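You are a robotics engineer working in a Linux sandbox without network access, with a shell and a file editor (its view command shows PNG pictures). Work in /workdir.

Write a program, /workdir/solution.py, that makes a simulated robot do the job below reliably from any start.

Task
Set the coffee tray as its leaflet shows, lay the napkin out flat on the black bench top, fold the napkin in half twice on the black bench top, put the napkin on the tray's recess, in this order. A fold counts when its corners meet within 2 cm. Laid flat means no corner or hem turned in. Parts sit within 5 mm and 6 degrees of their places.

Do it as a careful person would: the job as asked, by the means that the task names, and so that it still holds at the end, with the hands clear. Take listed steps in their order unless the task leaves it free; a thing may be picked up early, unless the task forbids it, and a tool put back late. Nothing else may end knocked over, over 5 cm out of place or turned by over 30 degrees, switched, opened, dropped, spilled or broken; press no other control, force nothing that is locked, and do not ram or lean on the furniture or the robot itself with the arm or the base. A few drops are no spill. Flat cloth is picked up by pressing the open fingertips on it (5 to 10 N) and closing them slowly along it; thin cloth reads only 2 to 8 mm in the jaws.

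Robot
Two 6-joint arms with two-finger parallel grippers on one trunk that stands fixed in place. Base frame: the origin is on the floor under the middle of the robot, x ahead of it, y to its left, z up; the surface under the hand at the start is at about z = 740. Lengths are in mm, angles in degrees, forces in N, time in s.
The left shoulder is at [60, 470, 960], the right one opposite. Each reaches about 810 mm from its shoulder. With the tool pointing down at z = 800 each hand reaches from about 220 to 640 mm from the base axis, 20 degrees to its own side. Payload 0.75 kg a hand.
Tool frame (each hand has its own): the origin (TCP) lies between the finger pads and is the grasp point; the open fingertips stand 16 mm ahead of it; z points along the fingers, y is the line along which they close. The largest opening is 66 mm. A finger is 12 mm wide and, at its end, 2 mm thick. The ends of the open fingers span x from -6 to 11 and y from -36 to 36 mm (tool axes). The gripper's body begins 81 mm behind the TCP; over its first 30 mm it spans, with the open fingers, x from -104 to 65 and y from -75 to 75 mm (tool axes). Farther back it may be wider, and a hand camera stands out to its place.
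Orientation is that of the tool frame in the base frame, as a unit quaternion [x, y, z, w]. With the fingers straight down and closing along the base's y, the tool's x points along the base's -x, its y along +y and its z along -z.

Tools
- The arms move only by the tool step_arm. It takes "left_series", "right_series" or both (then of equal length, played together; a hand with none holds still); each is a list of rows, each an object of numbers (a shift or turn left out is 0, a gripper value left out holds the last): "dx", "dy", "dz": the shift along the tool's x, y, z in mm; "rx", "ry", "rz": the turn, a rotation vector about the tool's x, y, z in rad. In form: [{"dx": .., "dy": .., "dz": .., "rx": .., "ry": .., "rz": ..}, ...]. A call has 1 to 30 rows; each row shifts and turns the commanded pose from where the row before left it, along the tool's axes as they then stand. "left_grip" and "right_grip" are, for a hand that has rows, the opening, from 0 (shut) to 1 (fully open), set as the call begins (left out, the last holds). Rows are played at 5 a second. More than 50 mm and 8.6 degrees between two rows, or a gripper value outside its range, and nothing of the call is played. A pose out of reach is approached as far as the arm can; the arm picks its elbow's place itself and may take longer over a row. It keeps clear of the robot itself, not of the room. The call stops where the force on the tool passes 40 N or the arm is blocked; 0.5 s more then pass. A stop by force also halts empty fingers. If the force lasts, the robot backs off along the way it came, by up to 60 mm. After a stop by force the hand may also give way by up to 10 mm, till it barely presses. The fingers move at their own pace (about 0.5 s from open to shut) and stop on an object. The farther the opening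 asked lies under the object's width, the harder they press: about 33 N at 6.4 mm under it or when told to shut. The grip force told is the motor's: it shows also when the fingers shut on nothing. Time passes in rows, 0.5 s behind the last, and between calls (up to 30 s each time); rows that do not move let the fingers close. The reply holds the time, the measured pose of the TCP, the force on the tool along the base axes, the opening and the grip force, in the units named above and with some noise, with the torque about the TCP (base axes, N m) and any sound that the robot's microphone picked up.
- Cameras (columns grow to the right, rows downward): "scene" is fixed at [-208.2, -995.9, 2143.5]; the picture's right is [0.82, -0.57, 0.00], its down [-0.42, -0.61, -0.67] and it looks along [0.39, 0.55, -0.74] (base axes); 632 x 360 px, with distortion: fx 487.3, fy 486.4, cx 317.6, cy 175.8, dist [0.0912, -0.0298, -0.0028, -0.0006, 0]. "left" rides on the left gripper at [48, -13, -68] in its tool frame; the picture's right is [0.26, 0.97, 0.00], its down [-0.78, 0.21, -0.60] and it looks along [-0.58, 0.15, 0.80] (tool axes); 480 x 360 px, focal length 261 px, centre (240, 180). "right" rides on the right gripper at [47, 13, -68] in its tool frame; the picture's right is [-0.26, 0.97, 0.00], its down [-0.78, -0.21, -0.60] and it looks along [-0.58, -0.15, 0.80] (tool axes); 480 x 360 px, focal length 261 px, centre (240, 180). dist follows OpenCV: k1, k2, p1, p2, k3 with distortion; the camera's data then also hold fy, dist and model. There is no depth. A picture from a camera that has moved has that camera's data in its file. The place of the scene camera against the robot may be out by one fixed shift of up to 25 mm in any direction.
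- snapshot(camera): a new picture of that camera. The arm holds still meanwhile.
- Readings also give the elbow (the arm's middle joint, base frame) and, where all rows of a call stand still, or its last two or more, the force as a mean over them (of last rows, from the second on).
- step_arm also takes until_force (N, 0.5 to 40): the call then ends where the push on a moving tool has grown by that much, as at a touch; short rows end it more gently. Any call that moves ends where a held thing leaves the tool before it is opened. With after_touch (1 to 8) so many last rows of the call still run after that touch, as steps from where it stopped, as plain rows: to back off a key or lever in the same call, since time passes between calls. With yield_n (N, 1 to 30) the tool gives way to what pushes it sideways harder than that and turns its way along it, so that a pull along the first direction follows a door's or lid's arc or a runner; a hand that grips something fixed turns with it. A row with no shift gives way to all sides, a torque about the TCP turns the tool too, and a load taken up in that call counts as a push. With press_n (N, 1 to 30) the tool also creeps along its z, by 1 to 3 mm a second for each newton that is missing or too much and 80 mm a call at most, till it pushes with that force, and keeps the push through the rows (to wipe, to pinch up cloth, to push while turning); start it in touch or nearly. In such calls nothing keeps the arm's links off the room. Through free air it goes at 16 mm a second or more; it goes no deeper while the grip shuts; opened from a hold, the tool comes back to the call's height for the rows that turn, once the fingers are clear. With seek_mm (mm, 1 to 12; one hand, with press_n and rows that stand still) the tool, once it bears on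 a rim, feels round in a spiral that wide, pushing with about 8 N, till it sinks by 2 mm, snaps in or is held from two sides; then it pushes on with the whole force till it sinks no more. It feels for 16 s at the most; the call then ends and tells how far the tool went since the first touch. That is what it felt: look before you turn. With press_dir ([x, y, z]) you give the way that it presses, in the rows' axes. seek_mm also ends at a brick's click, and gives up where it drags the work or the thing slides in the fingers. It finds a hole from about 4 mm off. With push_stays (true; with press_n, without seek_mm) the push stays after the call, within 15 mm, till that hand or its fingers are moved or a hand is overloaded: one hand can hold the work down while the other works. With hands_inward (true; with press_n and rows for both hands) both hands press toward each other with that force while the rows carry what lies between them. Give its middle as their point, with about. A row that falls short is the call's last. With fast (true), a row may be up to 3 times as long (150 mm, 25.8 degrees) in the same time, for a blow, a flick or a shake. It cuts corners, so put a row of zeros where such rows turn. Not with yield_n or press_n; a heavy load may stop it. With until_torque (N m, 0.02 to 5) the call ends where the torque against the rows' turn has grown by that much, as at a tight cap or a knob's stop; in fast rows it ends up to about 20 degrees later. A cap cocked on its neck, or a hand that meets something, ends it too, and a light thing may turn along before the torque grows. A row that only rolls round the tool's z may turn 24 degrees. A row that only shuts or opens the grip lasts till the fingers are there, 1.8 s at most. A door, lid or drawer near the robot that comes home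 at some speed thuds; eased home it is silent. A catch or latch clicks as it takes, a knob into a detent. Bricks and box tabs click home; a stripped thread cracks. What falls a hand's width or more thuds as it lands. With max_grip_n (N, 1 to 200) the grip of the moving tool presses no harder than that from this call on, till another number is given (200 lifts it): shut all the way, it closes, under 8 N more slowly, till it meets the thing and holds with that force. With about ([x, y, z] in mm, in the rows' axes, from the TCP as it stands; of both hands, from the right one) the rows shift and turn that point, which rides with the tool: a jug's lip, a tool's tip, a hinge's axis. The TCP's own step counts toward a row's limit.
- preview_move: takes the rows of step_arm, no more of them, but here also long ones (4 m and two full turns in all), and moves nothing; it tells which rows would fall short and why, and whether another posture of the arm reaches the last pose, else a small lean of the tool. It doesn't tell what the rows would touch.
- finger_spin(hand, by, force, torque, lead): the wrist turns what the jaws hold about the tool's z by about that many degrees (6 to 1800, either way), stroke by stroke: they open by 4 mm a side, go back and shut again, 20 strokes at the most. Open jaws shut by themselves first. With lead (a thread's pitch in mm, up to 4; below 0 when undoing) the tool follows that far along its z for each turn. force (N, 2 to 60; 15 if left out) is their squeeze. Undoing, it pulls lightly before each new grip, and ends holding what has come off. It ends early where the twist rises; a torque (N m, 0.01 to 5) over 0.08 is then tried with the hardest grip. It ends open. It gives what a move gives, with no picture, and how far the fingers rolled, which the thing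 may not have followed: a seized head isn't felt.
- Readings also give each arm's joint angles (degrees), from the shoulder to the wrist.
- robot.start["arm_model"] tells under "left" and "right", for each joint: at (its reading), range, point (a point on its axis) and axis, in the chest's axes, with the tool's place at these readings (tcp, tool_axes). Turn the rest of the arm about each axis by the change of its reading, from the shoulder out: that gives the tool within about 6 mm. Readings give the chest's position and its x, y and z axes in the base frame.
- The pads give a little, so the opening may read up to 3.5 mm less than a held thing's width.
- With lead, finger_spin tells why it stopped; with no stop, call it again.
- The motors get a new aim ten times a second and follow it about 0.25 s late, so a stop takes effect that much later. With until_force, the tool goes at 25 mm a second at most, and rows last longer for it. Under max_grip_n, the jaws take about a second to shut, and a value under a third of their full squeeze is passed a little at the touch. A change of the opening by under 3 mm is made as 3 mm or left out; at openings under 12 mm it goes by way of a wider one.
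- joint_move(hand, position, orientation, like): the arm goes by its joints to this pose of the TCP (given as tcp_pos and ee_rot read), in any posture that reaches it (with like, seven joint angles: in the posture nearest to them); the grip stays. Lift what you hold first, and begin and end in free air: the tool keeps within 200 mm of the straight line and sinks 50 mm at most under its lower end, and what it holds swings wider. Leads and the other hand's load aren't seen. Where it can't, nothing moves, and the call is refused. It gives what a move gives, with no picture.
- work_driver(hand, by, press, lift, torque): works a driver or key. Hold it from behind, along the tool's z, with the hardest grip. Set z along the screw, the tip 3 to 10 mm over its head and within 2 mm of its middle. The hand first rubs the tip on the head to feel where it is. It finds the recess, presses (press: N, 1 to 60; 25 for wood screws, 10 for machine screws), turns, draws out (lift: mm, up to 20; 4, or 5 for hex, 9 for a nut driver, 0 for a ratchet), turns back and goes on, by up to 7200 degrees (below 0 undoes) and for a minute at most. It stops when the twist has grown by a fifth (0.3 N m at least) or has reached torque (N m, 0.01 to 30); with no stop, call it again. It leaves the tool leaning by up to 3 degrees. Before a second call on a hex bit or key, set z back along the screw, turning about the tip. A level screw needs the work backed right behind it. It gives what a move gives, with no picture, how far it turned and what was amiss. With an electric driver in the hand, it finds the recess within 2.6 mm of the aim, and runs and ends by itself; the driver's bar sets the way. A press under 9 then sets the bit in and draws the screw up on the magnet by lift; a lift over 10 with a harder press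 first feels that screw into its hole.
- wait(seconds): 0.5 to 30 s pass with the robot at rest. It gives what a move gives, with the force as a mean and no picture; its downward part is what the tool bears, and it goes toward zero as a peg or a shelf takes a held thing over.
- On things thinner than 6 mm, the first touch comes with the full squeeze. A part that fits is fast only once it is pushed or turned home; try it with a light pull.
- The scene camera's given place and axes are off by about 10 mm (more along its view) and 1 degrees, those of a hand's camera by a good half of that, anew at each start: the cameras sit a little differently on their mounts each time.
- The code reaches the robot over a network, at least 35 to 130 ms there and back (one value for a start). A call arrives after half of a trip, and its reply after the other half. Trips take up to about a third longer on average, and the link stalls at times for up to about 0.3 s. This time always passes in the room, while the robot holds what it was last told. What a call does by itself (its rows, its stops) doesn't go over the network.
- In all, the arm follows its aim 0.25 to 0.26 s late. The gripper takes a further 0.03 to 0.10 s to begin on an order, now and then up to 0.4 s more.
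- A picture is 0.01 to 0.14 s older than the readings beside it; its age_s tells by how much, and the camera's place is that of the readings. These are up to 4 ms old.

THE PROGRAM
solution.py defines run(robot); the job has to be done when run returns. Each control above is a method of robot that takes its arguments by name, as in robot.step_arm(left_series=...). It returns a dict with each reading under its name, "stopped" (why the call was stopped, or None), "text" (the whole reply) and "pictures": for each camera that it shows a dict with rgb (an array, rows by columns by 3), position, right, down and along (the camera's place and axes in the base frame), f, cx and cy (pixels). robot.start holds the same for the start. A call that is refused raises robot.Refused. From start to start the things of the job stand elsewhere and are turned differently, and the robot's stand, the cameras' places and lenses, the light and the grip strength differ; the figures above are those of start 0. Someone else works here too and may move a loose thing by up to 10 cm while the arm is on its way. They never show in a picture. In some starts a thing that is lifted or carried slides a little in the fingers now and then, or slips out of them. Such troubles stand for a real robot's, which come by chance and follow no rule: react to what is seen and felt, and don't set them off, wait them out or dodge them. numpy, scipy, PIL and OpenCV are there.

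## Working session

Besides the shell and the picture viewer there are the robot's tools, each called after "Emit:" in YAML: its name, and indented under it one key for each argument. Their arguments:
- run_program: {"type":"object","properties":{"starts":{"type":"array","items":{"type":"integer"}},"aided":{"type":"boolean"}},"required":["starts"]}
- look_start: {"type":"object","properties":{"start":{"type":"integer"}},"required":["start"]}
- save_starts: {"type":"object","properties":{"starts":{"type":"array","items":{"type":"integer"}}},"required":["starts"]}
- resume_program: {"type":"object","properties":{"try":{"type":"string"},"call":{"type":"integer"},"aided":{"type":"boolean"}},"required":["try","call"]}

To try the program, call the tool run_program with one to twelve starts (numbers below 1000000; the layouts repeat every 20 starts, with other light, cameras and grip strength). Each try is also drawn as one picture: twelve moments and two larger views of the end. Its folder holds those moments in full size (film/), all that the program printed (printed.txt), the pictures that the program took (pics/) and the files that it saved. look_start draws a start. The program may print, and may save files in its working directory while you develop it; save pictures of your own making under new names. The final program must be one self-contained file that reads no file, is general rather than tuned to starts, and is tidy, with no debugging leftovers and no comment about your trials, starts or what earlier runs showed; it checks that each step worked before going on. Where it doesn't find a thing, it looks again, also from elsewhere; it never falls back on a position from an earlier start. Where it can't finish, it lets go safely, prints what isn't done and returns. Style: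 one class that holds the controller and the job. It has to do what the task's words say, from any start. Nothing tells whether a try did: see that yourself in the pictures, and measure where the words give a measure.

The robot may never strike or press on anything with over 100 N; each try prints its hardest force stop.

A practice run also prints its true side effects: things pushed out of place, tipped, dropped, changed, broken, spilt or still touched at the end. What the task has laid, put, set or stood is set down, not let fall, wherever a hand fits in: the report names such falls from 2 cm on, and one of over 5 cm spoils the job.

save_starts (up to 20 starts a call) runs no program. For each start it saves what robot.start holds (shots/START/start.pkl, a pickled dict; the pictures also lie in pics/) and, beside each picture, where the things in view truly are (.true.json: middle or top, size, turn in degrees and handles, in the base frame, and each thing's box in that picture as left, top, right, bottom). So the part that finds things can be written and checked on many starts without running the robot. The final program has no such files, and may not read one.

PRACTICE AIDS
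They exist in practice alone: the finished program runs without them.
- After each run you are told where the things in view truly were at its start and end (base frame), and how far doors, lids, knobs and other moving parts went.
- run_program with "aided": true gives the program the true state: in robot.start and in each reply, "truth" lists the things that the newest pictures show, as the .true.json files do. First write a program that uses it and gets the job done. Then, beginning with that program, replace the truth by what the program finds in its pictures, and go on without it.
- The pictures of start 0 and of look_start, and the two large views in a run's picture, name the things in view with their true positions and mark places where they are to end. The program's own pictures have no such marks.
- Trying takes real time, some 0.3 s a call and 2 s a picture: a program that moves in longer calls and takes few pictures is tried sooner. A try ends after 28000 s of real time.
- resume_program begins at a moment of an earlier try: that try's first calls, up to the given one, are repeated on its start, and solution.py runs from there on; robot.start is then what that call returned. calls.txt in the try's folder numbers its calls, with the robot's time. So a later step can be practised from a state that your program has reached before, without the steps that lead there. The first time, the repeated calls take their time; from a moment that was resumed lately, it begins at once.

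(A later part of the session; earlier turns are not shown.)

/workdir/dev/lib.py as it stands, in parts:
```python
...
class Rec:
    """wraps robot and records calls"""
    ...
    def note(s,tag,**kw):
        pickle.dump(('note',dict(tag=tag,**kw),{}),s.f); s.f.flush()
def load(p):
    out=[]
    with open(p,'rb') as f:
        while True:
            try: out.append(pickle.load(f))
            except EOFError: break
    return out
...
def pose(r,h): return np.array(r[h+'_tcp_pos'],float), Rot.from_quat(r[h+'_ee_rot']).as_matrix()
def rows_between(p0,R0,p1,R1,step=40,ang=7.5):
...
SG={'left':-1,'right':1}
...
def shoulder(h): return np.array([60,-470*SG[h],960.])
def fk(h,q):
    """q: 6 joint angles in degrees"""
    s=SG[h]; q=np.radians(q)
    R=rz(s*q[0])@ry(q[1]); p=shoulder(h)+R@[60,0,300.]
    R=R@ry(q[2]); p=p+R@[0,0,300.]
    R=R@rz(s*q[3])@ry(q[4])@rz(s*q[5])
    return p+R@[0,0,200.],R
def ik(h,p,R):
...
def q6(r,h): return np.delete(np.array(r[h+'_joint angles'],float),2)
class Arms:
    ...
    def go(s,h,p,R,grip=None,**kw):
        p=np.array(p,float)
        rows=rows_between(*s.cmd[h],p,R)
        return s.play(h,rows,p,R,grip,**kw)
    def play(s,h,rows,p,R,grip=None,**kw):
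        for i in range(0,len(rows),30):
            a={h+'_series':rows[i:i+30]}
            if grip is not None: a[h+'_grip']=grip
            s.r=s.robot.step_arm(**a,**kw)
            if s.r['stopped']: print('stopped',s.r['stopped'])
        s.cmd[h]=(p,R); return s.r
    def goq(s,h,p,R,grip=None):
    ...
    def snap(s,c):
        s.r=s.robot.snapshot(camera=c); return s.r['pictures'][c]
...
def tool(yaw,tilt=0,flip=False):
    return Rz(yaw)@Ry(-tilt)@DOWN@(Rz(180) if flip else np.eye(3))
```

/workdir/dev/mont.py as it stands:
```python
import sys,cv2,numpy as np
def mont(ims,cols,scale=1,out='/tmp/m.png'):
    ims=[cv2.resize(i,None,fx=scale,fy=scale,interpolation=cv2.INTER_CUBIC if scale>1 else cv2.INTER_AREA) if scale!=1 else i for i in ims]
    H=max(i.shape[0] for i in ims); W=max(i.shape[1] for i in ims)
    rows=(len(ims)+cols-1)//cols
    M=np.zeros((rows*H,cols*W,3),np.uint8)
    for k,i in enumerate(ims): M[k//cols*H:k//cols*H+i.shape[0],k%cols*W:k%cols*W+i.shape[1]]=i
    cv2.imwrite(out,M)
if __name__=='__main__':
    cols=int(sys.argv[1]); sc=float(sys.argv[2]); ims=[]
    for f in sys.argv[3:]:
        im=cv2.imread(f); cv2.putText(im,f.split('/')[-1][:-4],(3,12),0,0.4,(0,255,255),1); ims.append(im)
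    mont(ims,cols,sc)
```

```bash
cd /workdir; cat > dev/tray1.py <<'EOF'
import sys; sys.path.insert(0,'/workdir/dev')
from lib import *
import cv2
from mont import mont
def pics(run):
    L=load(f'/workdir/runs/{run}/log.pkl'); out=[]
    for i,(n,kw,r) in enumerate(L):
        if n=='snapshot' and kw['camera']!='scene':
            h=kw['camera']; c=r['pictures'][h]
            out.append(dict(h=h,rgb=c['rgb'],C=np.array(c['position'],float),Rc=Rot.from_matrix(np.stack([c['right'],c['down'],c['along']],1)).as_matrix(),f=c['f'],q=q6(r,h),p=pose(r,h)[0],R=pose(r,h)[1],F=np.array(r[h+'_ft_force']),T=np.array(r[h+'_ft_torque']),r=r,i=i))
    return L,out
def proj(C,Rc,P,f=260.9):
    X=(P-C)@Rc; return X[...,:2]/X[...,2:]*f+[239.5,179.5]
if __name__=='__main__':
    L,P=pics('009_start0'); ty=-72; ims=[]
    for v in P[::5]:
        im=v['rgb'][...,::-1].copy()
        for z in (740,752):
            pts=np.array([[460+a*172,ty+b*115,z] for a,b in [(1,1),(1,-1),(-1,-1),(-1,1),(1,1)]],float)
            for a,b in zip(pts[:-1],pts[1:]):
                S=a+(b-a)*np.linspace(0,1,50)[:,None]; S=S[((S-v['C'])@v['Rc'][:,2])>20]
                for u in proj(v['C'],v['Rc'],S): cv2.circle(im,(int(u[0]),int(u[1])),1,(0,255,0),-1)
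        ims.append(im)
    mont(ims,4,0.85)
EOF
python3 dev/tray1.py
```

```text
Traceback (most recent call last):
  File "/workdir/dev/tray1.py", line 15, in <module>
    L,P=pics('009_start0'); ty=-72; ims=[]
        ~~~~^^^^^^^^^^^^^^
  File "/workdir/dev/tray1.py", line 10, in pics
    out.append(dict(h=h,rgb=c['rgb'],C=np.array(c['position'],float),Rc=Rot.from_matrix(np.stack([c['right'],c['down'],c['along']],1)).as_matrix(),f=c['f'],q=q6(r,h),p=pose(r,h)[0],R=pose(r,h)[1],F=np.array(r[h+'_ft_force']),T=np.array(r[h+'_ft_torque']),r=r,i=i))
                                                                                                                                                              ~~^^^^^
  File "/workdir/dev/lib.py", line 61, in q6
    def q6(r,h): return np.delete(np.array(r[h+'_joint angles'],float),2)
                                           ~^^^^^^^^^^^^^^^^^^^
KeyError: 'right_joint angles'
```

View /tmp/m.png

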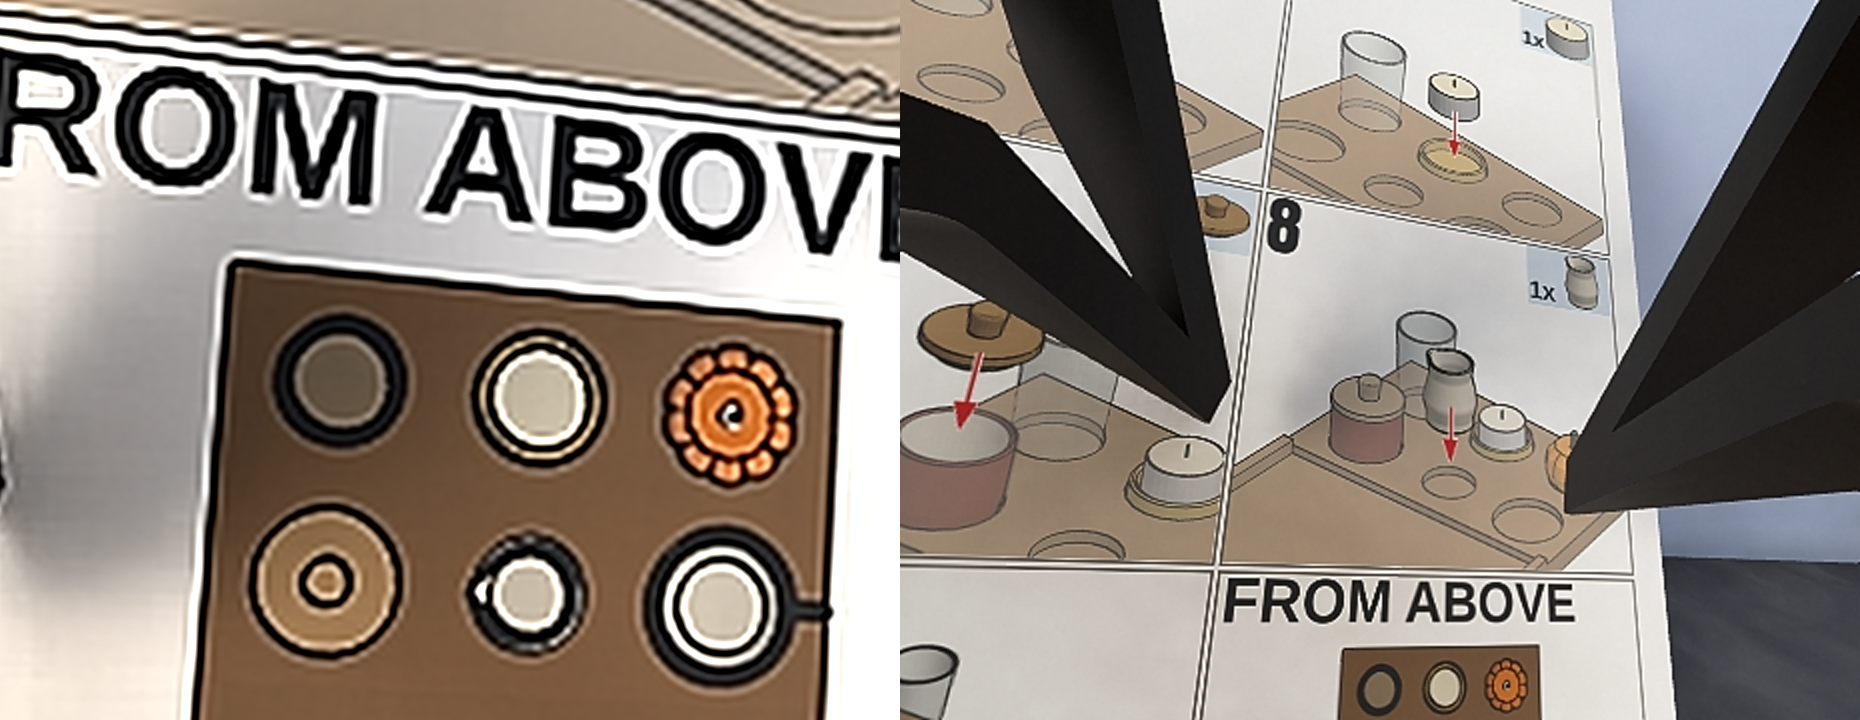

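```bash
cd /workdir; python3 - <<'EOF'
import re
s=open('dev/tray1.py').read()
a=s.index('def pics'); b=s.index('def proj')
s=s[:a]+'''def campose(c): return np.array(c['position'],float),Rot.from_matrix(np.stack([c['right'],c['down'],c['along']],1)).as_matrix()
def pics(run):
    L=load(f'/workdir/runs/{run}/log.pkl'); out=[]; mount={}
    for h in SG:
        p,R=pose(L[0][2],h); C,Rc=campose(L[0][2]['pictures'][h]); mount[h]=(R.T@(C-p),R.T@Rc)
    last=L[0][2]
    for i,(n,kw,r) in enumerate(L):
        if 'left_tcp_pos' in r: last=r
        if n=='snapshot' and kw['camera']!='scene':
            h=kw['camera']; c=r['pictures'][h]; C,Rc=campose(c); R=Rc@mount[h][1].T; p=C-R@mount[h][0]
            out.append(dict(h=h,rgb=c['rgb'],C=C,Rc=Rc,f=c['f'],q=q6(last,h),p=p,R=R,F=np.array(last[h+'_ft_force']),T=np.array(last[h+'_ft_torque']),r=last,i=i,mount=mount[h]))
    return L,out
'''+s[b:]
open('dev/tray1.py','w').write(s)
EOF
python3 dev/tray1.py
```

```text
(no output)
```

View /tmp/m.png

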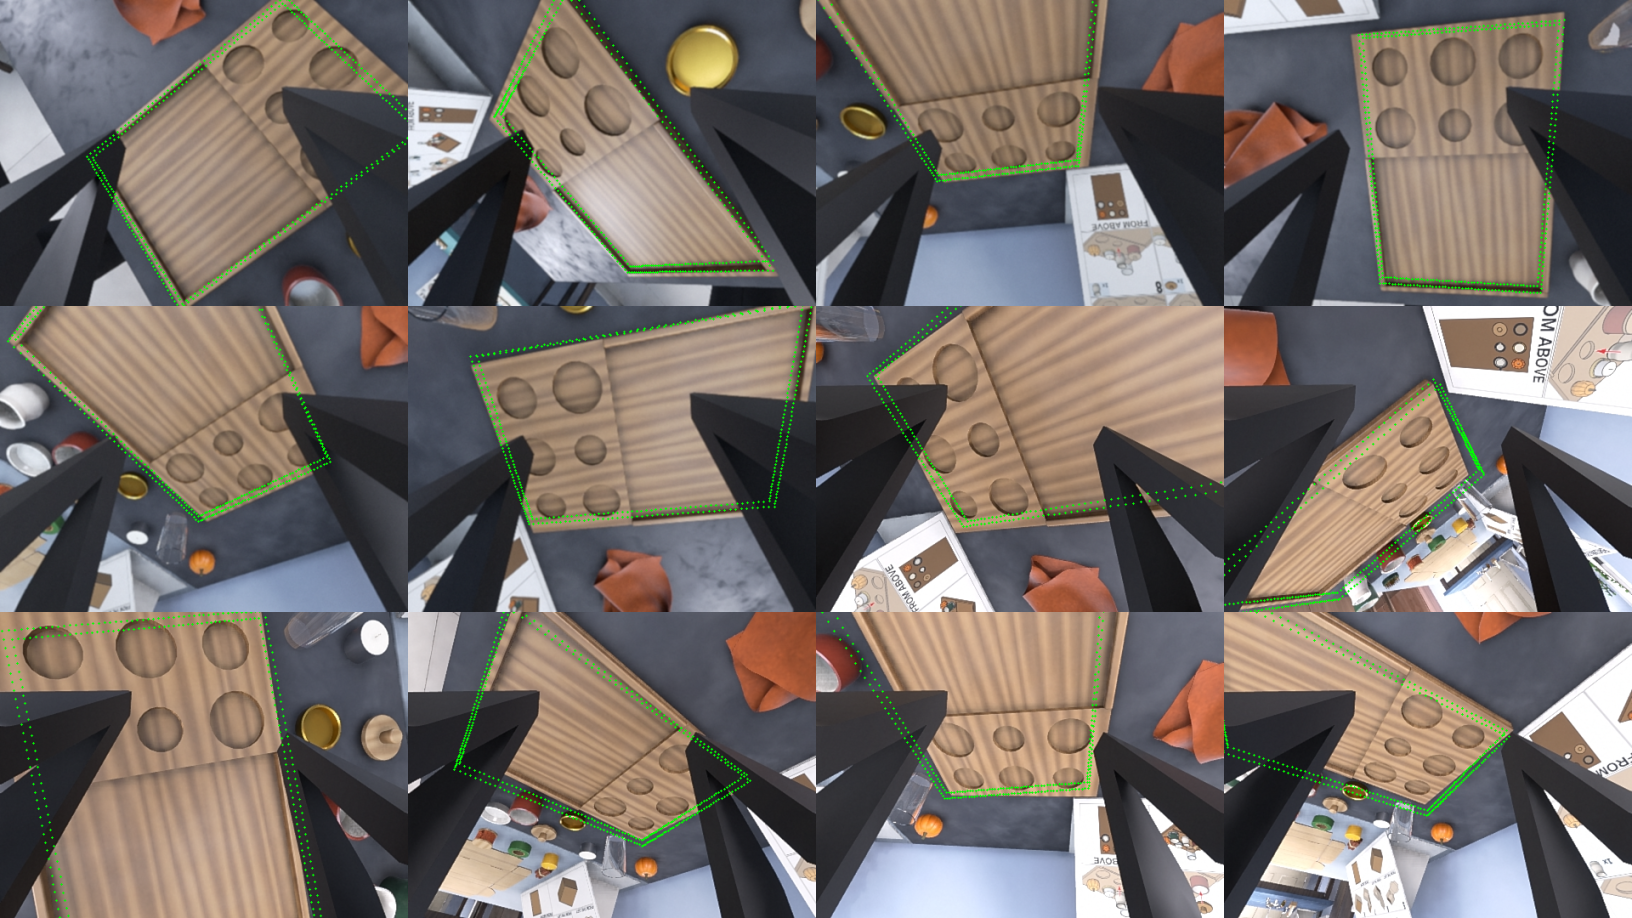

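```bash
cd /workdir; cat > dev/tray2.py <<'EOF'
from tray1 import *
from scipy.ndimage import map_coordinates
from scipy.optimize import least_squares
np.set_printoptions(precision=2,suppress=True,linewidth=200)
# geometry: zplate, zrim, urim, seats(u,v,r)x6, margin
G0=np.array([752,758,28, 138,74,20, 138,0,25, 138,-74,22, 66,74,26, 66,0,19, 66,-74,29,0.])
def model(G,C,o):
    """points, normals(outward), kind, param ids"""
    P=[];N=[];K=[]
    zp,zr,ur=G[:3]; m=G[21]
    for (n,a,b) in [((1,0),(172,-110),(172,110)),((-1,0),(-172,-110),(-172,110)),((0,1),(-168,115),(168,115)),((0,-1),(-168,-115),(168,-115))]:
        n=np.array([*n,0.]); t=np.linspace(0,1,40)[:,None]; xy=np.array(a)*(1-t)+np.array(b)*t
        z=np.where(xy[:,0]>28,zp,zr)
        if n@(C-o-[*xy[0],0])>0: z=z*0+740
        P.append(np.c_[xy,z]+o+n*m); N.append(np.tile(n,(40,1))); K.append(np.where(np.abs(xy[:,0]-28)<8,-1,0))
    for k in range(6):
        u,v,r=G[3+3*k:6+3*k]; a=np.arange(32)*np.pi/16; n=np.c_[np.cos(a),np.sin(a),0*a]
        P.append(o+[u,v,zp]+r*n); N.append(n); K.append(np.ones(32))
    return np.vstack(P),np.vstack(N),np.concatenate(K)
def fingermask(Ps):
    g=np.array([v['rgb'].mean(2) for v in Ps]); m=(np.percentile(g,75,axis=0)<85).astype(np.uint8)
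    m=cv2.morphologyEx(m,cv2.MORPH_OPEN,np.ones((3,3)))
    return cv2.dilate(m,np.ones((7,7)))
def measure(v,C,Rc,G,o,rng,seats):
    P,N,K=model(G,C,o); T=np.cross(N,[0,0,1.])
    z=(P-C)@Rc[:,2]; u=proj(C,Rc,P); t=proj(C,Rc,P+T*.1)-u; n=np.c_[-t[:,1],t[:,0]]; n/=np.linalg.norm(n,axis=1,keepdims=True)
    n*=np.sign(((proj(C,Rc,P+N*.1)-u)*n).sum(1))[:,None]
    s=np.arange(-rng-1,rng+1.01,.5); S=u[:,None]+s[None,:,None]*n[:,None]
    smp=lambda im:map_coordinates(im,[S[...,1],S[...,0]],order=1,mode='nearest')
    bad=map_coordinates(v['mask'].astype(float),[S[...,1],S[...,0]],order=0,cval=1)>0
    w=smp(v['w']); g=smp(v['g'])
    d=np.where((K==0)[:,None],-np.gradient(w,axis=1),np.gradient(g,axis=1)); d[bad]=0; d[:,:2]=0; d[:,-2:]=0
    j=d.argmax(1); i=np.arange(len(j)); jm=np.clip(j,1,len(s)-2); a,b,c=d[i,jm-1],d[i,jm],d[i,jm+1]
    off=s[jm]+.5*np.clip(.5*(a-c)/np.minimum(a-2*b+c,-1e-6),-.5,.5)
    ok=(z>20)&(K>=0)&(a>0)&(c>0)&(b>np.where(K==0,2.5,2.5))&~bad[:,len(s)//2]
    if not seats: ok&=K==0
    return dict(idx=np.where(ok)[0],u=(u+off[:,None]*n)[ok],n=n[ok],K=K[ok],C=C)
def app(v,x): return v['C']+x[:3], Rot.from_rotvec(x[3:]/200).as_matrix()@v['Rc']
def res(v,x,G,o,m):
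    C,Rc=app(v,x); P=model(G,m['C'],o)[0][m['idx']]
    return ((proj(C,Rc,P)-m['u'])*m['n']).sum(1)
def fit(v,G,o,x,sched):
    for rng,seats in sched:
        m=measure(v,*app(v,x),G,o,rng,seats); P=model(G,m['C'],o)[0][m['idx']]
        def f(x):
            C,Rc=app(v,x); return np.r_[((proj(C,Rc,P)-m['u'])*m['n']).sum(1),x/(30 if rng<10 else 3)]
        x=least_squares(f,x,loss='cauchy',f_scale=max(.5,rng/6)).x
    v['x']=x; v['m']=m; r=res(v,x,G,o,m); v['rms']=np.median(np.abs(r))*1.48; v['nin']=((np.abs(r)<1)&(m['K']==0)).sum(),((np.abs(r)<1)&(m['K']==1)).sum()
    return x
def prep(Ps):
    for h in SG:
        V=[v for v in Ps if v['h']==h]; mk=fingermask(V)
        for v in V:
            f=cv2.GaussianBlur(v['rgb'].astype(np.float32),(0,0),.7); v['mask']=mk; v['w']=f[...,0]-f[...,2]; v['g']=f.mean(2)
def draw(v,G,o):
    im=cv2.resize(v['rgb'][...,::-1],None,fx=2,fy=2); C,Rc=app(v,v['x']); P=model(G,C,o)[0]; P=P[(P-C)@Rc[:,2]>20]
    for u in proj(C,Rc,P): cv2.circle(im,(int(u[0]*2+1),int(u[1]*2+1)),1,(0,255,0),-1)
    return im
if __name__=='__main__':
    allv=[];G=G0.copy()
    for run,ty in [('009_start0',-72),('009_start3',-172),('009_start6',-72)]:
        L,Ps=pics(run); prep(Ps); o=np.array([460,ty,0.])
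        for v in Ps:
            v['o']=o; v['run']=run; fit(v,G,o,np.zeros(6),[(35,0),(25,0),(15,0),(8,0),(4,0)])
        allv+=Ps
    for it in range(5):
        good=[v for v in allv if v['nin'][0]>45]
        for v in good: v['m']=measure(v,*app(v,v['x']),G,v['o'],[8,5,3,3,3][it],1)
        # Schur step
        for sub in range(3):
          H=np.eye(22)*1e-2;b=np.zeros(22);st=[]
          for v in good:
            r=res(v,v['x'],G,v['o'],v['m']); w=1/(1+(r/[2,1,.6,.6,.6][it])**2)
            Jx=np.array([res(v,v['x']+e*.01,G,v['o'],v['m'])-r for e in np.eye(6)]).T/.01
            Jg=np.array([res(v,v['x'],G+e*.01,v['o'],v['m'])-r for e in np.eye(22)]).T/.01; Jg[:,[2,21]]=0
            A=np.linalg.inv(Jx.T*w@Jx+np.eye(6)/900); B=Jx.T*w@Jg
            H+=Jg.T*w@Jg-B.T@A@B; b+=Jg.T*w@r-B.T@A@(Jx.T*w@r); st.append((A,B,Jx.T*w@r))
          dG=-np.linalg.solve(H,b); G+=dG
          for v,(A,B,c) in zip(good,st): v['x']=v['x']-A@(c+B@dG)
        print(len(good),G)
    for v in allv: fit(v,G,v['o'],v['x'],[(6,1),(3,1),(2.5,1)])
    print(np.median([v['rms'] for v in allv]),np.median([v['nin'] for v in allv],0))
    pickle.dump(([{k:v[k] for k in v if k not in('rgb','w','g','mask')} for v in allv],G),open('/tmp/cal.pkl','wb'))
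    mont([draw(v,G,v['o']) for v in allv[2::31]],3,.65)
EOF
cd dev; time python3 tray2.py
```

```text
177 [751.48 754.73  28.   132.54  72.83  20.71 132.5    0.    25.25 132.55 -72.8   22.69  61.8   72.83  25.24  61.8    0.06  19.46  61.77 -72.75  27.28   0.  ]
177 [751.67 754.65  28.   132.47  72.86  21.1  132.48  -0.    25.57 132.49 -72.79  23.08  61.66  72.81  25.4   61.68   0.05  19.65  61.69 -72.71  27.43   0.  ]
177 [751.72 754.7   28.   132.47  72.86  21.11 132.48  -0.02  25.58 132.48 -72.78  23.08  61.66  72.81  25.4   61.68   0.04  19.65  61.69 -72.73  27.41   0.  ]
177 [751.72 754.7   28.   132.47  72.86  21.11 132.48  -0.02  25.58 132.48 -72.78  23.08  61.66  72.81  25.4   61.68   0.04  19.65  61.69 -72.73  27.41   0.  ]
177 [751.71 754.7   28.   132.47  72.86  21.11 132.48  -0.02  25.58 132.48 -72.78  23.08  61.66  72.81  25.4   61.68   0.04  19.65  61.69 -72.73  27.41   0.  ]
0.1795548938607726 [ 85. 164.]
real	0m43.693s
user	0m42.261s
sys	0m0.884s
```

View /tmp/m.png

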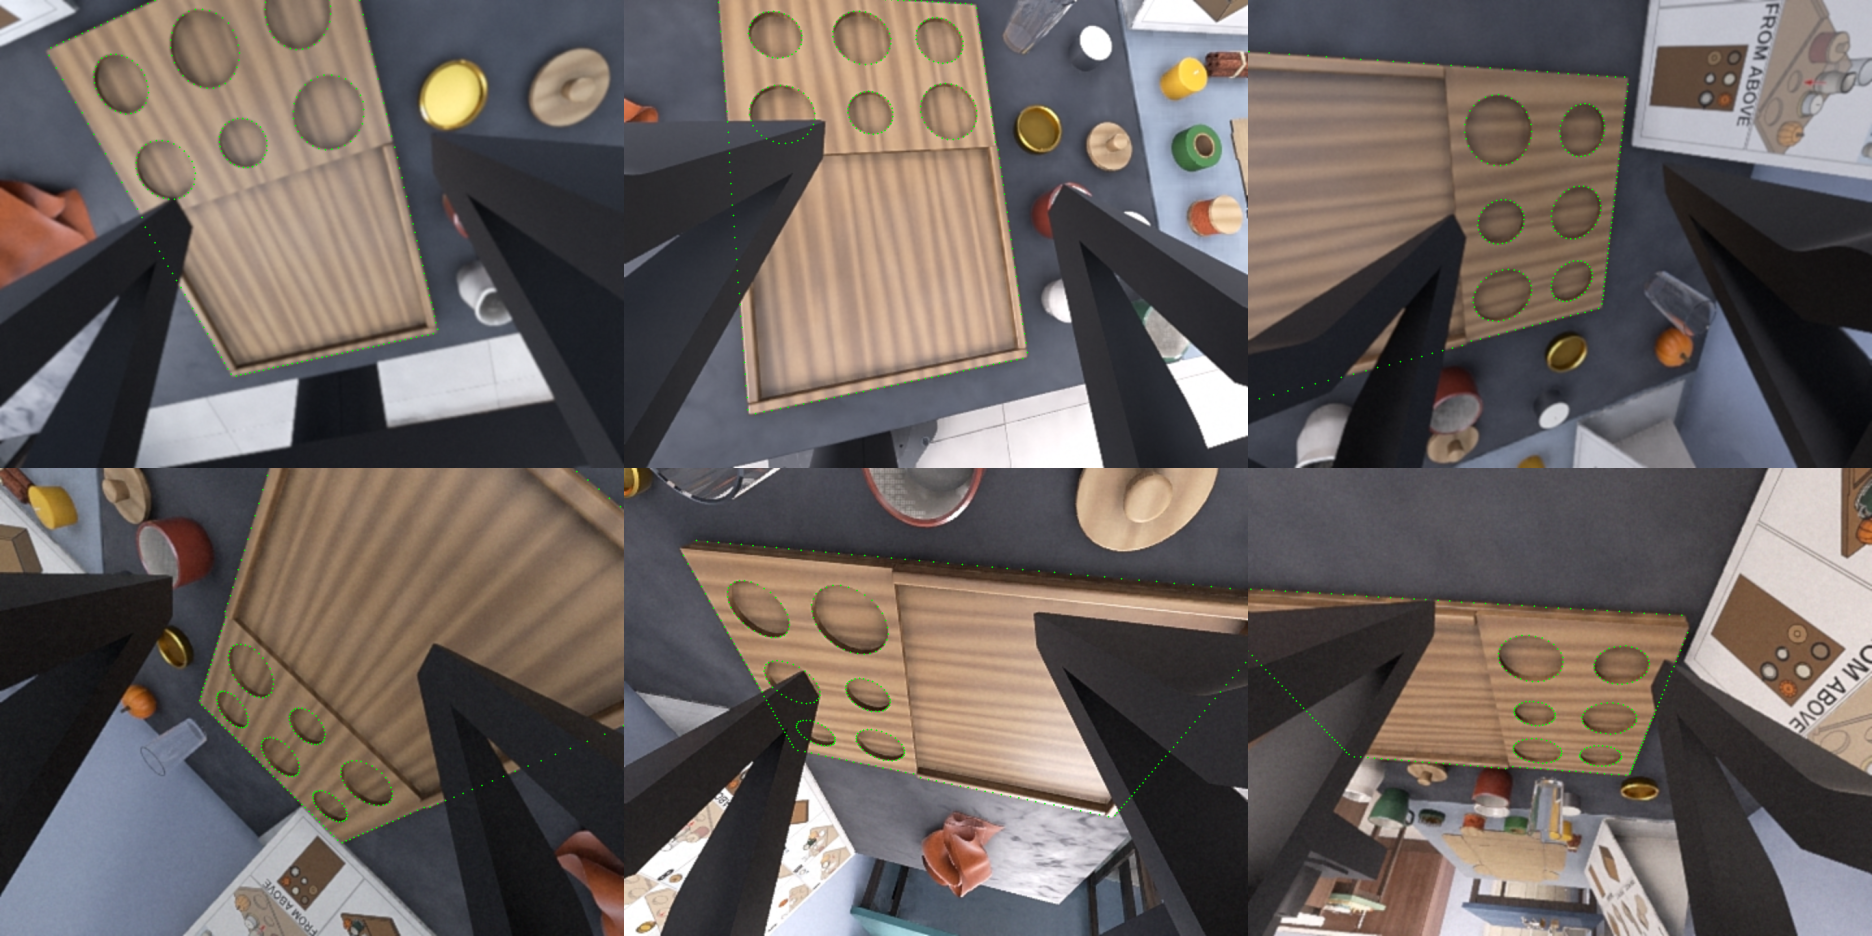

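```bash
cd /workdir/dev; sed -i 's/Jg\[:,\[2,21\]\]=0/Jg[:,[1,2,21]]=0/; s/^G0=.*/G0=np.array([755,758,28, 132.5,72.8,21, 132.5,0,25.5, 132.5,-72.8,23, 61.7,72.8,25.4, 61.7,0,19.6, 61.7,-72.8,27.4,0.])/' tray2.py
python3 - <<'EOF'
s=open('/workdir/dev/tray2.py').read()
s=s.replace("        if n@(C-o-[*xy[0],0])>0: z=z*0+740\n","        bot=n@(C-o-[*xy[0],0])>0\n        if bot: z=z*0+740\n")
s=s.replace("K.append(np.where(np.abs(xy[:,0]-28)<8,-1,0))","K.append(np.where((np.abs(xy[:,0]-28)<8)|(bot and NOBOT[0]),-1,0))")
s=s.replace("def model(","NOBOT=[False]\ndef model(")
s=s.replace("    for it in range(5):\n","    NOBOT[0]=True\n    for it in range(4):\n")
open('/workdir/dev/tray2.py','w').write(s)
EOF
python3 tray2.py | tail -2
cat > cal1.py <<'EOF'
from tray1 import *
np.set_printoptions(precision=2,suppress=True,linewidth=200)
V,G=pickle.load(open('/tmp/cal.pkl','rb'))
for run in ['009_start0','009_start3','009_start6']:
  for h in SG:
    W=[v for v in V if v['run']==run and v['h']==h and v['nin'][1]>80 and v['rms']<.4]
    E=[]
    for v in W:
        C=v['C']+v['x'][:3]; Rc=Rot.from_rotvec(v['x'][3:]/200).as_matrix()@v['Rc']
        R=Rc@v['mount'][1].T; p=C-R@v['mount'][0]
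        E.append(np.r_[p-v['p'],v['R'].T@(p-v['p']),np.degrees(Rot.from_matrix(R@v['R'].T).as_rotvec()),np.degrees(Rot.from_matrix(v['R'].T@R).as_rotvec()),ik(h,p,R)-ik(h,v['p'],v['R']) if ik(h,p,R) is not None else np.zeros(6)])
    E=np.array(E); print(run,h,len(W),'\n',E.mean(0),'\n',E.std(0))
EOF
python3 cal1.py
```

```text
177 [755.07 758.    28.   132.47  72.86  21.1  132.48   0.02  25.57 132.48 -72.71  23.07  61.7   72.82  25.39  61.71   0.08  19.64  61.72 -72.65  27.4    0.  ]
0.17698775550560686 [ 71.5 164. ]
009_start0 left 30 
 [-2.62 -4.07  3.02 -5.75 -2.23 -3.87 -3.36  1.02  2.72  1.07 -0.79 -3.3  -0.22 -1.66  2.89  2.13 -3.23  2.62] 
 [3.32 4.81 3.33 3.04 3.36 2.04 0.59 0.53 0.97 2.05 2.01 0.64 0.38 1.38 2.96 1.45 1.83 1.49]
009_start0 right 30 
 [ 1.58 -0.32 -6.27 -4.4   0.45  6.04 -0.65  0.55 -1.3   0.54  0.14  1.56  0.03  1.22 -1.03 -0.39  0.75  1.66] 
 [3.28 2.89 1.48 1.87 1.81 0.64 0.76 0.91 0.49 0.77 0.83 0.22 0.56 1.17 2.32 0.93 1.49 1.13]
009_start3 left 29 
 [  1.45  -8.24   1.88 -10.04   2.4   -0.25  -1.64   0.57   0.99   0.18  -0.69  -1.44   0.02   1.18  -2.4    0.98   0.13   1.08] 
 [5.25 4.2  2.61 2.68 3.39 0.5  0.19 0.39 0.25 1.03 0.71 0.26 0.6  1.48 3.18 0.38 1.61 0.78]
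009_start3 right 30 
 [-3.25  0.92 10.69  9.26  3.47 -9.38  1.18 -0.29 -0.04  0.16  0.59  0.23 -0.04 -1.46  0.39  1.09  0.01 -0.28] 
 [5.3  5.68 2.1  1.43 1.38 0.71 0.53 0.71 0.27 1.01 0.91 0.25 0.66 0.81 1.51 0.74 0.95 0.95]
009_start6 left 30 
 [-1.13 -2.26  6.48 -0.56  1.57 -6.1  -1.38  0.43  1.08  0.47 -0.07 -1.4  -0.02 -0.73  0.22  0.75 -0.37  1.1 ] 
 [2.69 1.68 0.66 3.06 3.01 0.62 0.32 0.32 0.16 0.81 0.78 0.23 0.32 0.86 1.71 0.74 1.02 0.83]
009_start6 right 30 
 [ 0.32  0.98 -0.43  0.45  2.09  1.21 -3.55 -1.41  2.16  0.52  1.36 -2.76  1.15  1.18 -1.9  -3.82  2.16  0.13] 
 [2.63 2.8  3.01 2.57 2.44 2.55 0.68 0.75 0.69 2.29 2.19 0.98 0.45 0.74 1.4  0.87 0.93 0.97]
```

```bash
cd /workdir/dev; cat > cal2.py <<'EOF'
from tray1 import *
from scipy.optimize import least_squares
np.set_printoptions(precision=2,suppress=True,linewidth=220)
V,G=pickle.load(open('/tmp/cal.pkl','rb'))
def chain(h,q):
    s=SG[h]; q=np.radians(q); pts=[];ax=[]
    p=shoulder(h); R=rz(s*q[0]); pts+=[p,p]; ax+=[np.array([0,0,s*1.]),R[:,1]]
    R=R@ry(q[1]); p=p+R@[60,0,300.]; pts+=[p,p]; ax+=[R[:,1]]
    R=R@ry(q[2]); ax+=[s*R[:,2]]; p=p+R@[0,0,300.]; R=R@rz(s*q[3]); pts+=[p,p]; ax+=[R[:,1]]
    R=R@ry(q[4]); ax+=[s*R[:,2]]; R=R@rz(s*q[5])
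    return np.array(pts),np.array(ax),p+R@[0,0,200.],R
def grav(h,q):
    pts,ax,p,R=chain(h,q)
    com=[(0.8,(pts[1]*.3+pts[2]*.7),1),(0.32,pts[2]*.65+pts[4]*.35,2),(0.41,pts[2]*.18+pts[4]*.82,3),(0.12,pts[4]+R[:,2]*46,4),(0.65,pts[4]+R[:,2]*90-R[:,0]*20,5)]
    return np.array([sum(m*9.81e-3*np.cross(c-pts[j],[0,0,-1])@ax[j] for m,c,k in com if k>=j) for j in range(6)])
def run(feats,verbose=True):
  out=[]
  for rn in ['009_start0','009_start3','009_start6']:
    for h in SG:
        W=[v for v in V if v['run']==rn and v['h']==h and v['nin'][1]>80 and v['rms']<.4]
        A=[];b=[]
        for v in W:
            C=v['C']+v['x'][:3]; Rc=Rot.from_rotvec(v['x'][3:]/200).as_matrix()@v['Rc']
            q=ik(h,v['p'],v['R']); q=v['q'] if q is None else q
            pts,ax,p,R=chain(h,q); tau=grav(h,q)
            X=v['C']+v['Rc'][:,2]*220   # reference point
            tw=lambda a,c:np.r_[np.cross(a,X-c),a*120]*np.pi/180
            J=np.array([tw(ax[j],pts[j]) for j in range(6)]).T
            fr=np.array([np.cross(v['p']-pts[j],v['F'])@ax[j]/1000+v['T']@ax[j] for j in range(6)])
            cols={'off':J,'camt':np.vstack([v['R'],np.zeros((3,3))]),'camr':np.array([tw(v['R'][:,k],v['C']) for k in range(3)]).T,
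              'grav':(J*tau)[:,1:],'fr':J*np.sign(fr),'frl':J*fr,'baset':np.vstack([np.eye(3),np.zeros((3,3))]),'baser':np.array([tw(e,shoulder(h)) for e in np.eye(3)[:2]]).T,
              'gain':J*np.radians(q-[40,30,80,0,60,0]),'sgrav':(J*np.tanh(tau/.03))[:,3:],
              'sin':J*np.sin(np.radians(q)),'cos':J*np.cos(np.radians(q))}
            A.append(np.hstack([cols[k] for k in feats]))
            w=v['x'][3:]/200
            b.append(np.r_[(C+Rc[:,2]*220)-X,w*120])
        A=np.vstack(A);b=np.concatenate(b)
        x=np.linalg.solve(A.T@A+np.eye(A.shape[1])*.01,A.T@b); r=(b-A@x).reshape(-1,6)
        out.append(np.sqrt((r**2).sum()/(r.size-A.shape[1])))
        if verbose:
            print(rn,h,r.std(0)); i=0
            for k in feats: n=cols[k].shape[1]; print('    ',k,x[i:i+n],end=''); i+=n
            print()
  print(feats,np.array(out))
if __name__=='__main__':
  B=['off','camt','camr']
  for f in [B,B+['grav'],B+['grav','fr'],B+['grav','frl'],B+['grav','baset','baser'],B+['grav','gain'],B+['grav','sgrav'],B+['grav','sin','cos'],B+['grav','sgrav','fr']]: run(f,False)
  run(B+['grav'])
EOF
python3 cal2.py
```

```text
['off', 'camt', 'camr'] [0.88 0.43 0.37 0.47 0.4  0.75]
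['off', 'camt', 'camr', 'grav'] [0.78 0.4  0.36 0.37 0.37 0.6 ]
['off', 'camt', 'camr', 'grav', 'fr'] [0.75 0.41 0.36 0.36 0.36 0.61]
['off', 'camt', 'camr', 'grav', 'frl'] [0.75 0.41 0.36 0.36 0.36 0.61]
['off', 'camt', 'camr', 'grav', 'baset', 'baser'] [0.26 0.21 0.21 0.18 0.2  0.21]
['off', 'camt', 'camr', 'grav', 'gain'] [0.62 0.33 0.32 0.35 0.34 0.51]
['off', 'camt', 'camr', 'grav', 'sgrav'] [0.78 0.4  0.36 0.37 0.37 0.6 ]
['off', 'camt', 'camr', 'grav', 'sin', 'cos'] [0.62 0.33 0.31 0.35 0.34 0.49]
['off', 'camt', 'camr', 'grav', 'sgrav', 'fr'] [0.75 0.4  0.36 0.36 0.36 0.61]
009_start0 left [0.59 1.03 0.78 0.35 0.35 0.22]
     off [-0.48 -1.23 -0.99  2.57 -2.67  1.7 ]     camt [-4.16 -0.7  -5.13]     camr [ 0.69  0.22 -0.23]     grav [ 0.04  0.81  0.14 -1.9   0.98]
009_start0 right [0.32 0.5  0.28 0.3  0.26 0.17]
     off [ 0.04  0.51  0.01 -0.69  1.07  1.93]     camt [-4.61  1.16  5.64]     camr [ 0.58  0.07 -0.07]     grav [-0.02 -0.15 -0.44 -0.08 -0.63]
009_start3 left [0.27 0.45 0.44 0.15 0.32 0.12]
     off [ 0.11 -0.24 -1.58  0.98 -0.62  0.18]     camt [-8.2   2.94  2.88]     camr [-0.11 -0.16 -0.94]     grav [-0.01  0.44  0.29  0.16  1.97]
009_start3 right [0.39 0.39 0.44 0.17 0.2  0.13]
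     off [-0.02 -1.1  -0.17  0.73 -0.96  0.33]     camt [ 7.95  3.   -6.83]     camr [ 0.41  0.64 -0.44]     grav [ 0.05  0.23  1.03 -0.15  1.19]
009_start6 left [0.38 0.5  0.39 0.18 0.24 0.12]
     off [ 0.15 -0.07 -0.88  0.61 -0.35 -0.1 ]     camt [-0.16  1.77 -4.08]     camr [ 0.32  0.15 -1.35]     grav [-0.01  0.17  0.4  -0.46  0.52]
009_start6 right [0.44 0.71 0.62 0.32 0.33 0.16]
     off [ 0.89  1.49 -0.18 -3.42  1.49  1.09]     camt [-0.12  2.96 -2.25]     camr [-0.02  0.71 -1.41]     grav [-0.05 -0.38 -0.81  0.56 -0.9 ]
['off', 'camt', 'camr', 'grav'] [0.78 0.4  0.36 0.37 0.37 0.6 ]
```

```bash
cd /workdir/dev; python3 -c "
from cal2 import *
B=['off','camt','camr','baset','baser']
for f in [B,B+['grav','fr'],B+['grav','gain'],B+['grav','sgrav'],['off','camt','camr','baser','grav'],['off','camt','camr','baset','grav']]: run(f,False)
run(B+['grav'])
"
```

```text
['off', 'camt', 'camr', 'baset', 'baser'] [0.26 0.22 0.23 0.18 0.21 0.21]
['off', 'camt', 'camr', 'baset', 'baser', 'grav', 'fr'] [0.25 0.22 0.2  0.18 0.19 0.2 ]
['off', 'camt', 'camr', 'baset', 'baser', 'grav', 'gain'] [0.22 0.19 0.19 0.17 0.18 0.21]
['off', 'camt', 'camr', 'baset', 'baser', 'grav', 'sgrav'] [0.26 0.21 0.21 0.18 0.2  0.21]
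['off', 'camt', 'camr', 'baser', 'grav'] [0.69 0.39 0.3  0.26 0.31 0.5 ]
['off', 'camt', 'camr', 'baset', 'grav'] [0.33 0.22 0.32 0.33 0.31 0.41]
009_start0 left [0.31 0.3  0.32 0.11 0.17 0.12]
     off [-0.86  0.59 -0.23  2.7  -2.87  1.24]     camt [-5.33  0.32 -1.92]     camr [ 0.78  0.33 -0.36]     baset [-8.26  2.69  4.23]     baser [ 0.01 -0.37]     grav [-0.03  0.19  0.14 -0.3   0.02]
009_start0 right [0.25 0.22 0.25 0.13 0.18 0.11]
     off [ 0.25  0.23 -0.16 -0.73  0.86  2.14]     camt [-5.01  1.31  7.26]     camr [ 0.54  0.1  -0.08]     baset [ 3.03 -0.23  2.78]     baser [ 0.1  -0.03]     grav [-0.01  0.08  0.3  -0.06 -0.18]
009_start3 left [0.21 0.29 0.24 0.12 0.16 0.08]
     off [-0.19  0.02 -1.5   0.9  -0.56 -0.17]     camt [-8.78  3.47  4.74]     camr [-0.23 -0.06 -0.92]     baset [-4.    0.22  1.24]     baser [-0.25  0.28]     grav [-0.01  0.3   0.49  0.26  1.21]
009_start3 right [0.22 0.15 0.24 0.11 0.12 0.07]
     off [-0.16 -0.23 -0.44  0.56 -0.93  0.25]     camt [ 7.69  2.88 -5.78]     camr [ 0.49  0.65 -0.47]     baset [-3.34 -0.93  2.29]     baser [0.24 0.3 ]     grav [-0.    0.1   0.51  0.2   0.75]
009_start6 left [0.28 0.18 0.25 0.11 0.13 0.1 ]
     off [-0.24  0.3  -0.92  0.57 -0.44 -0.53]     camt [-0.45  2.36 -3.12]     camr [ 0.22  0.22 -1.35]     baset [-4.33 -0.59  1.23]     baser [-0.14  0.27]     grav [-0.02  0.07  0.22 -0.03  0.31]
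009_start6 right [0.2  0.22 0.3  0.12 0.16 0.09]
     off [ 1.02  0.23 -0.46 -3.27  1.26  1.27]     camt [ 0.04  3.25 -1.57]     camr [-0.07  0.67 -1.43]     baset [4.31 3.03 0.73]     baser [-0.46 -0.18]     grav [-0.02  0.09 -0.15 -0.23  0.53]
['off', 'camt', 'camr', 'baset', 'baser', 'grav'] [0.26 0.21 0.21 0.18 0.2  0.21]
```

```bash
cd /workdir
cat > solution.py <<'EOF'
import sys; sys.path.insert(0,'/workdir/dev')
from lib import *
np.set_printoptions(precision=2,suppress=True)
def run(robot):
    robot=Rec(robot); A=Arms(robot)
    rng=np.random.default_rng(1)
    park={'right':(280,-450,1020),'left':(280,450,1020)}
    def jm(h,p,R):
        A.r=robot.joint_move(hand=h,position=list(map(float,p)),orientation=Rot.from_matrix(R).as_quat().tolist()); A.cmd[h]=(np.array(p,float),R)
    for h in SG: jm(h,park[h],tool(0))
    for h in ('right','left'):
        s=SG[h]
        for p,R in [((350,-s*330,900),tool(s*20)),((520,-s*200,900),tool(s*30,10)),((590,-s*60,900),tool(s*38,38))]:
            A.goq(h,p,R); q0=ik(h,np.array(p,float),R); q=q0.copy()
            for k in range(14):
                q=q0+rng.uniform(-1,1,6)*[1,1,1.5,2,2,2]*1.5 if k%2==0 else q+rng.uniform(-1,1,6)*[1,1,1.5,2,2,2]*.3
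                A.go(h,*fk(h,q)); robot.note('q',h=h,qc=q,qm=ik(h,*pose(A.r,h)),F=A.r[h+'_ft_force'],T=A.r[h+'_ft_torque'],kind='step')
            for amp,n in [(1.5,8),(1.5,12),(1.0,8)]:
                q=q0+rng.uniform(-1,1,6)*2; A.go(h,*fk(h,q+rng.choice([-2,2],6)))
                rows=[];a=A.cmd[h]
                for k in range(n+1):
                    b=fk(h,q+(-1)**(k//2)*amp*(1-k/n)*np.array([.3,.6,1,.5,.5,.5])); rows+=rows_between(*a,*b); a=b
                A.play(h,rows,*a); robot.note('q',h=h,qc=q,qm=ik(h,*pose(A.r,h)),F=A.r[h+'_ft_force'],T=A.r[h+'_ft_torque'],kind=f'dither{amp},{n}')
        A.goq(h,(430,-s*330,1100),tool(s*10,55))
        for g in (1,.75,.5,.25,0,1):
            A.go(h,*A.cmd[h],grip=g); A.go(h,*A.cmd[h]); A.snap(h)
        A.goq(h,park[h],tool(0))
EOF
```

```text
(no output)
```

Emit:
run_program:
  starts: [3]

```text
start 3: the program ran to its end; ended at 188 s after 168 calls; force stops 0; side effects: none; picture: runs/010_start3/film.png
truly, at the start (base frame, mm): small water glass middle [720.0, -286.0, 776.0], turned -63.0 degrees; brass candle dish middle [595.0, -343.0, 746.0], turned 164.0 degrees; mini pumpkin middle [755.0, -382.0, 763.0], turned -146.0 degrees; red sugar pot middle [467.0, -345.0, 759.0], turned -162.0 degrees; little cream jug middle [367.0, -344.0, 766.0], turned -61.0 degrees; little saucer middle [387.0, -420.0, 748.0], turned -90.0 degrees; green coffee cup middle [287.0, -413.0, 765.0], turned -95.0 degrees; wooden sugar lid middle [465.0, -420.0, 753.0], turned -90.0 degrees; night light candle middle [578.0, -421.0, 751.0], turned 58.0 degrees; napkin middle [404.0, 101.0, 757.0], its own corners [[471.0, 205.0, 748.0], [407.0, 130.0, 741.0], [288.0, 36.0, 741.0], [438.0,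 72.0, 760.0]], 24% lying open; black bench top top [545.0, -67.0, 740.0], turned 90.0 degrees; tray's recess top [391.0, -172.0, 748.0], turned -90.0 degrees; raffia spool middle [395.0, -535.0, 754.0], turned -90.0 degrees; pin frog middle [315.0, -535.0, 750.0], turned -90.0 degrees; stem tape middle [475.0, -535.0, 749.0], turned -90.0 degrees; oak coffee tray middle [460.0, -172.0, 749.0], turned -90.0 degrees
truly, at the end (base frame, mm): small water glass middle [720.0, -286.0, 776.0], turned -63.0 degrees; brass candle dish middle [595.0, -343.0, 746.0], turned 164.0 degrees; mini pumpkin middle [755.0, -382.0, 763.0], turned -146.0 degrees; red sugar pot middle [467.0, -345.0, 759.0], turned -162.0 degrees; little cream jug middle [367.0, -344.0, 766.0], turned -61.0 degrees; little saucer middle [387.0, -420.0, 748.0], turned -90.0 degrees; green coffee cup middle [287.0, -413.0, 765.0], turned -95.0 degrees; wooden sugar lid middle [465.0, -420.0, 753.0], turned -90.0 degrees; night light candle middle [578.0, -421.0, 751.0], turned 58.0 degrees; napkin middle [404.0, 101.0, 757.0], its own corners [[471.0, 205.0, 748.0], [407.0, 130.0, 741.0], [288.0, 36.0, 741.0], [438.0, 72.0, 760.0]], 24% lying open; black bench top top [545.0, -67.0, 740.0], turned 90.0 degrees; tray's recess top [391.0, -172.0, 748.0], turned -90.0 degrees; pin frog middle [315.0, -535.0, 750.0], turned -90.0 degrees; raffia spool middle [395.0, -535.0, 754.0], turned -90.0 degrees; stem tape middle [475.0, -535.0, 749.0], turned -90.0 degrees; brown box inner wall middle [430.0, -632.0, 741.0], turned to -0.0 degrees (shut 90.0, open 0.0)
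truly, parts that move: brown box inner wall turns from 90 (shut) to 0 (open) degrees: -0 at the start, -0 to -0 on the way, -0 at the end
```

```bash
cd /workdir/dev; cat > /tmp/t.py <<'EOF'
import sys; sys.path.insert(0,'/workdir/dev')
from cal2 import *
L=load('/workdir/runs/010_start3/log.pkl')
N=[kw for n,kw,r in L if n=='note']
for h in SG:
  M=[n for n in N if n['h']==h]
  for b in range(3):
    B=M[b*17:b*17+17]; E=np.array([n['qc']-n['qm'] for n in B[:14]])
    print(h,B[0]['qc'].round(0),'grav',grav(h,B[0]['qc']),'\n  min',E.min(0),'max',E.max(0),'\n  dith',[(n['qc']-n['qm']-(E.min(0)+E.max(0))/2).round(2).tolist() for n in B[14:]])
  E=np.array([n['qc']-n['qm'] for n in M]); T=[]
  for n in M:
    pts,ax,p,R=chain(h,n['qm']); T.append([np.cross(p-pts[j],n['F'])@ax[j]/1000+np.array(n['T'])@ax[j] for j in range(6)])
  T=np.array(T); print('stiff Nm/deg',[np.polyfit(E[:,j],T[:,j],1).round(2).tolist() for j in range(6)],[np.corrcoef(E[:,j],T[:,j])[0,1].round(2).item() for j in range(6)])
import matplotlib
EOF
python3 /tmp/t.py 2>&1 | grep -v -i 'traceback\|File\|import'; cd ..; python3 dev/mont.py 4 .8 $(ls runs/010_start3/pics/*_right.png | sed -n '2,5p') $(ls runs/010_start3/pics/*_left.png | sed -n '2p;4p;5p;6p')
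```

```text
left [ 25.   1. 122.   1.  56.   8.] grav [0.   4.45 3.16 0.   0.14 0.  ] 
  min [-0.12 -1.15 -1.   -0.48 -0.56 -0.5 ] max [ 0.39 -0.03  0.3   0.55  0.4   0.45] 
  dith [[-0.07, -0.01, 0.06, -0.11, 0.12, 0.13], [-0.27, 0.0, 0.22, 0.16, 0.08, -0.39], [-0.21, -0.37, -0.18, 0.1, 0.19, -0.32]]
left [31. 32. 74.  2. 66. -1.] grav [ 0.    7.93  3.66 -0.02  0.21  0.  ] 
  min [-0.37 -2.29 -0.94 -0.48 -0.54 -0.74] max [ 0.16 -0.31  0.53  0.31  0.36  0.26] 
  dith [[0.0, 0.32, -0.09, 0.13, -0.11, 0.05], [0.13, -0.19, -0.3, 0.21, -0.05, 0.4], [-0.04, 0.15, -0.28, 0.11, 0.05, 0.07]]
left [38. 45. 57. -2. 36. -3.] grav [ 0.    9.16  4.02  0.    0.52 -0.01] 
  min [-0.22 -1.94 -1.01 -0.41 -1.09 -0.8 ] max [ 0.17 -0.7   0.62  0.48  0.18  0.23] 
  dith [[-0.07, -0.04, -0.43, 0.06, 0.62, 0.16], [0.07, 0.14, 0.24, 0.06, -0.26, -0.06], [0.13, 0.01, -0.24, -0.15, 0.26, 0.4]]
stiff Nm/deg [[0.09, -0.05], [-0.6, -0.37], [-1.82, -0.13], [-0.18, -0.02], [-0.7, -0.07], [-0.06, -0.0]] [0.06, -0.39, -0.51, -0.44, -0.23, -0.4]
right [ 26.   3. 119.   3.  57.   5.] grav [ 0.    4.7   3.19 -0.01  0.14  0.01] 
  min [-0.3  -1.04 -0.82 -0.42 -0.54 -0.84] max [ 0.22  0.05 -0.05  0.49  0.3   0.61] 
  dith [[-0.08, -0.25, -0.1, 0.1, 0.21, 0.09], [0.14, -0.14, 0.09, -0.01, 0.13, 0.22], [0.13, -0.36, 0.13, -0.15, 0.12, 0.08]]
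right [29. 32. 75.  1. 61. -0.] grav [ 0.    7.89  3.68 -0.01  0.25  0.  ] 
  min [-0.11 -2.42 -1.44 -0.43 -0.85 -0.55] max [ 0.23 -0.19  0.39  0.39  0.55  0.51] 
  dith [[-0.03, 0.69, -0.01, -0.06, 0.27, 0.25], [0.12, 0.26, 0.17, 0.03, 0.2, 0.24], [-0.22, -0.37, 0.27, 0.18, -0.1, -0.39]]
right [37. 45. 57.  2. 37. -3.] grav [ 0.    9.18  4.01 -0.01  0.51 -0.  ] 
  min [-0.16 -2.33 -1.37 -0.5  -0.82 -0.57] max [ 0.26 -0.36  0.09  0.51  0.29  0.56] 
  dith [[-0.12, -0.45, -0.13, -0.04, 0.21, 0.25], [-0.0, 0.09, 0.17, -0.12, -0.13, 0.02], [0.09, 0.64, 0.1, 0.09, 0.25, -0.2]]
stiff Nm/deg [[-0.97, 0.04], [-0.83, -0.47], [-1.98, -0.8], [-0.19, -0.0], [-0.3, 0.07], [0.02, -0.0]] [-0.45, -0.54, -0.52, -0.48, -0.09, 0.16]
ModuleNotFoundError: No module named 'matplotlib'
```

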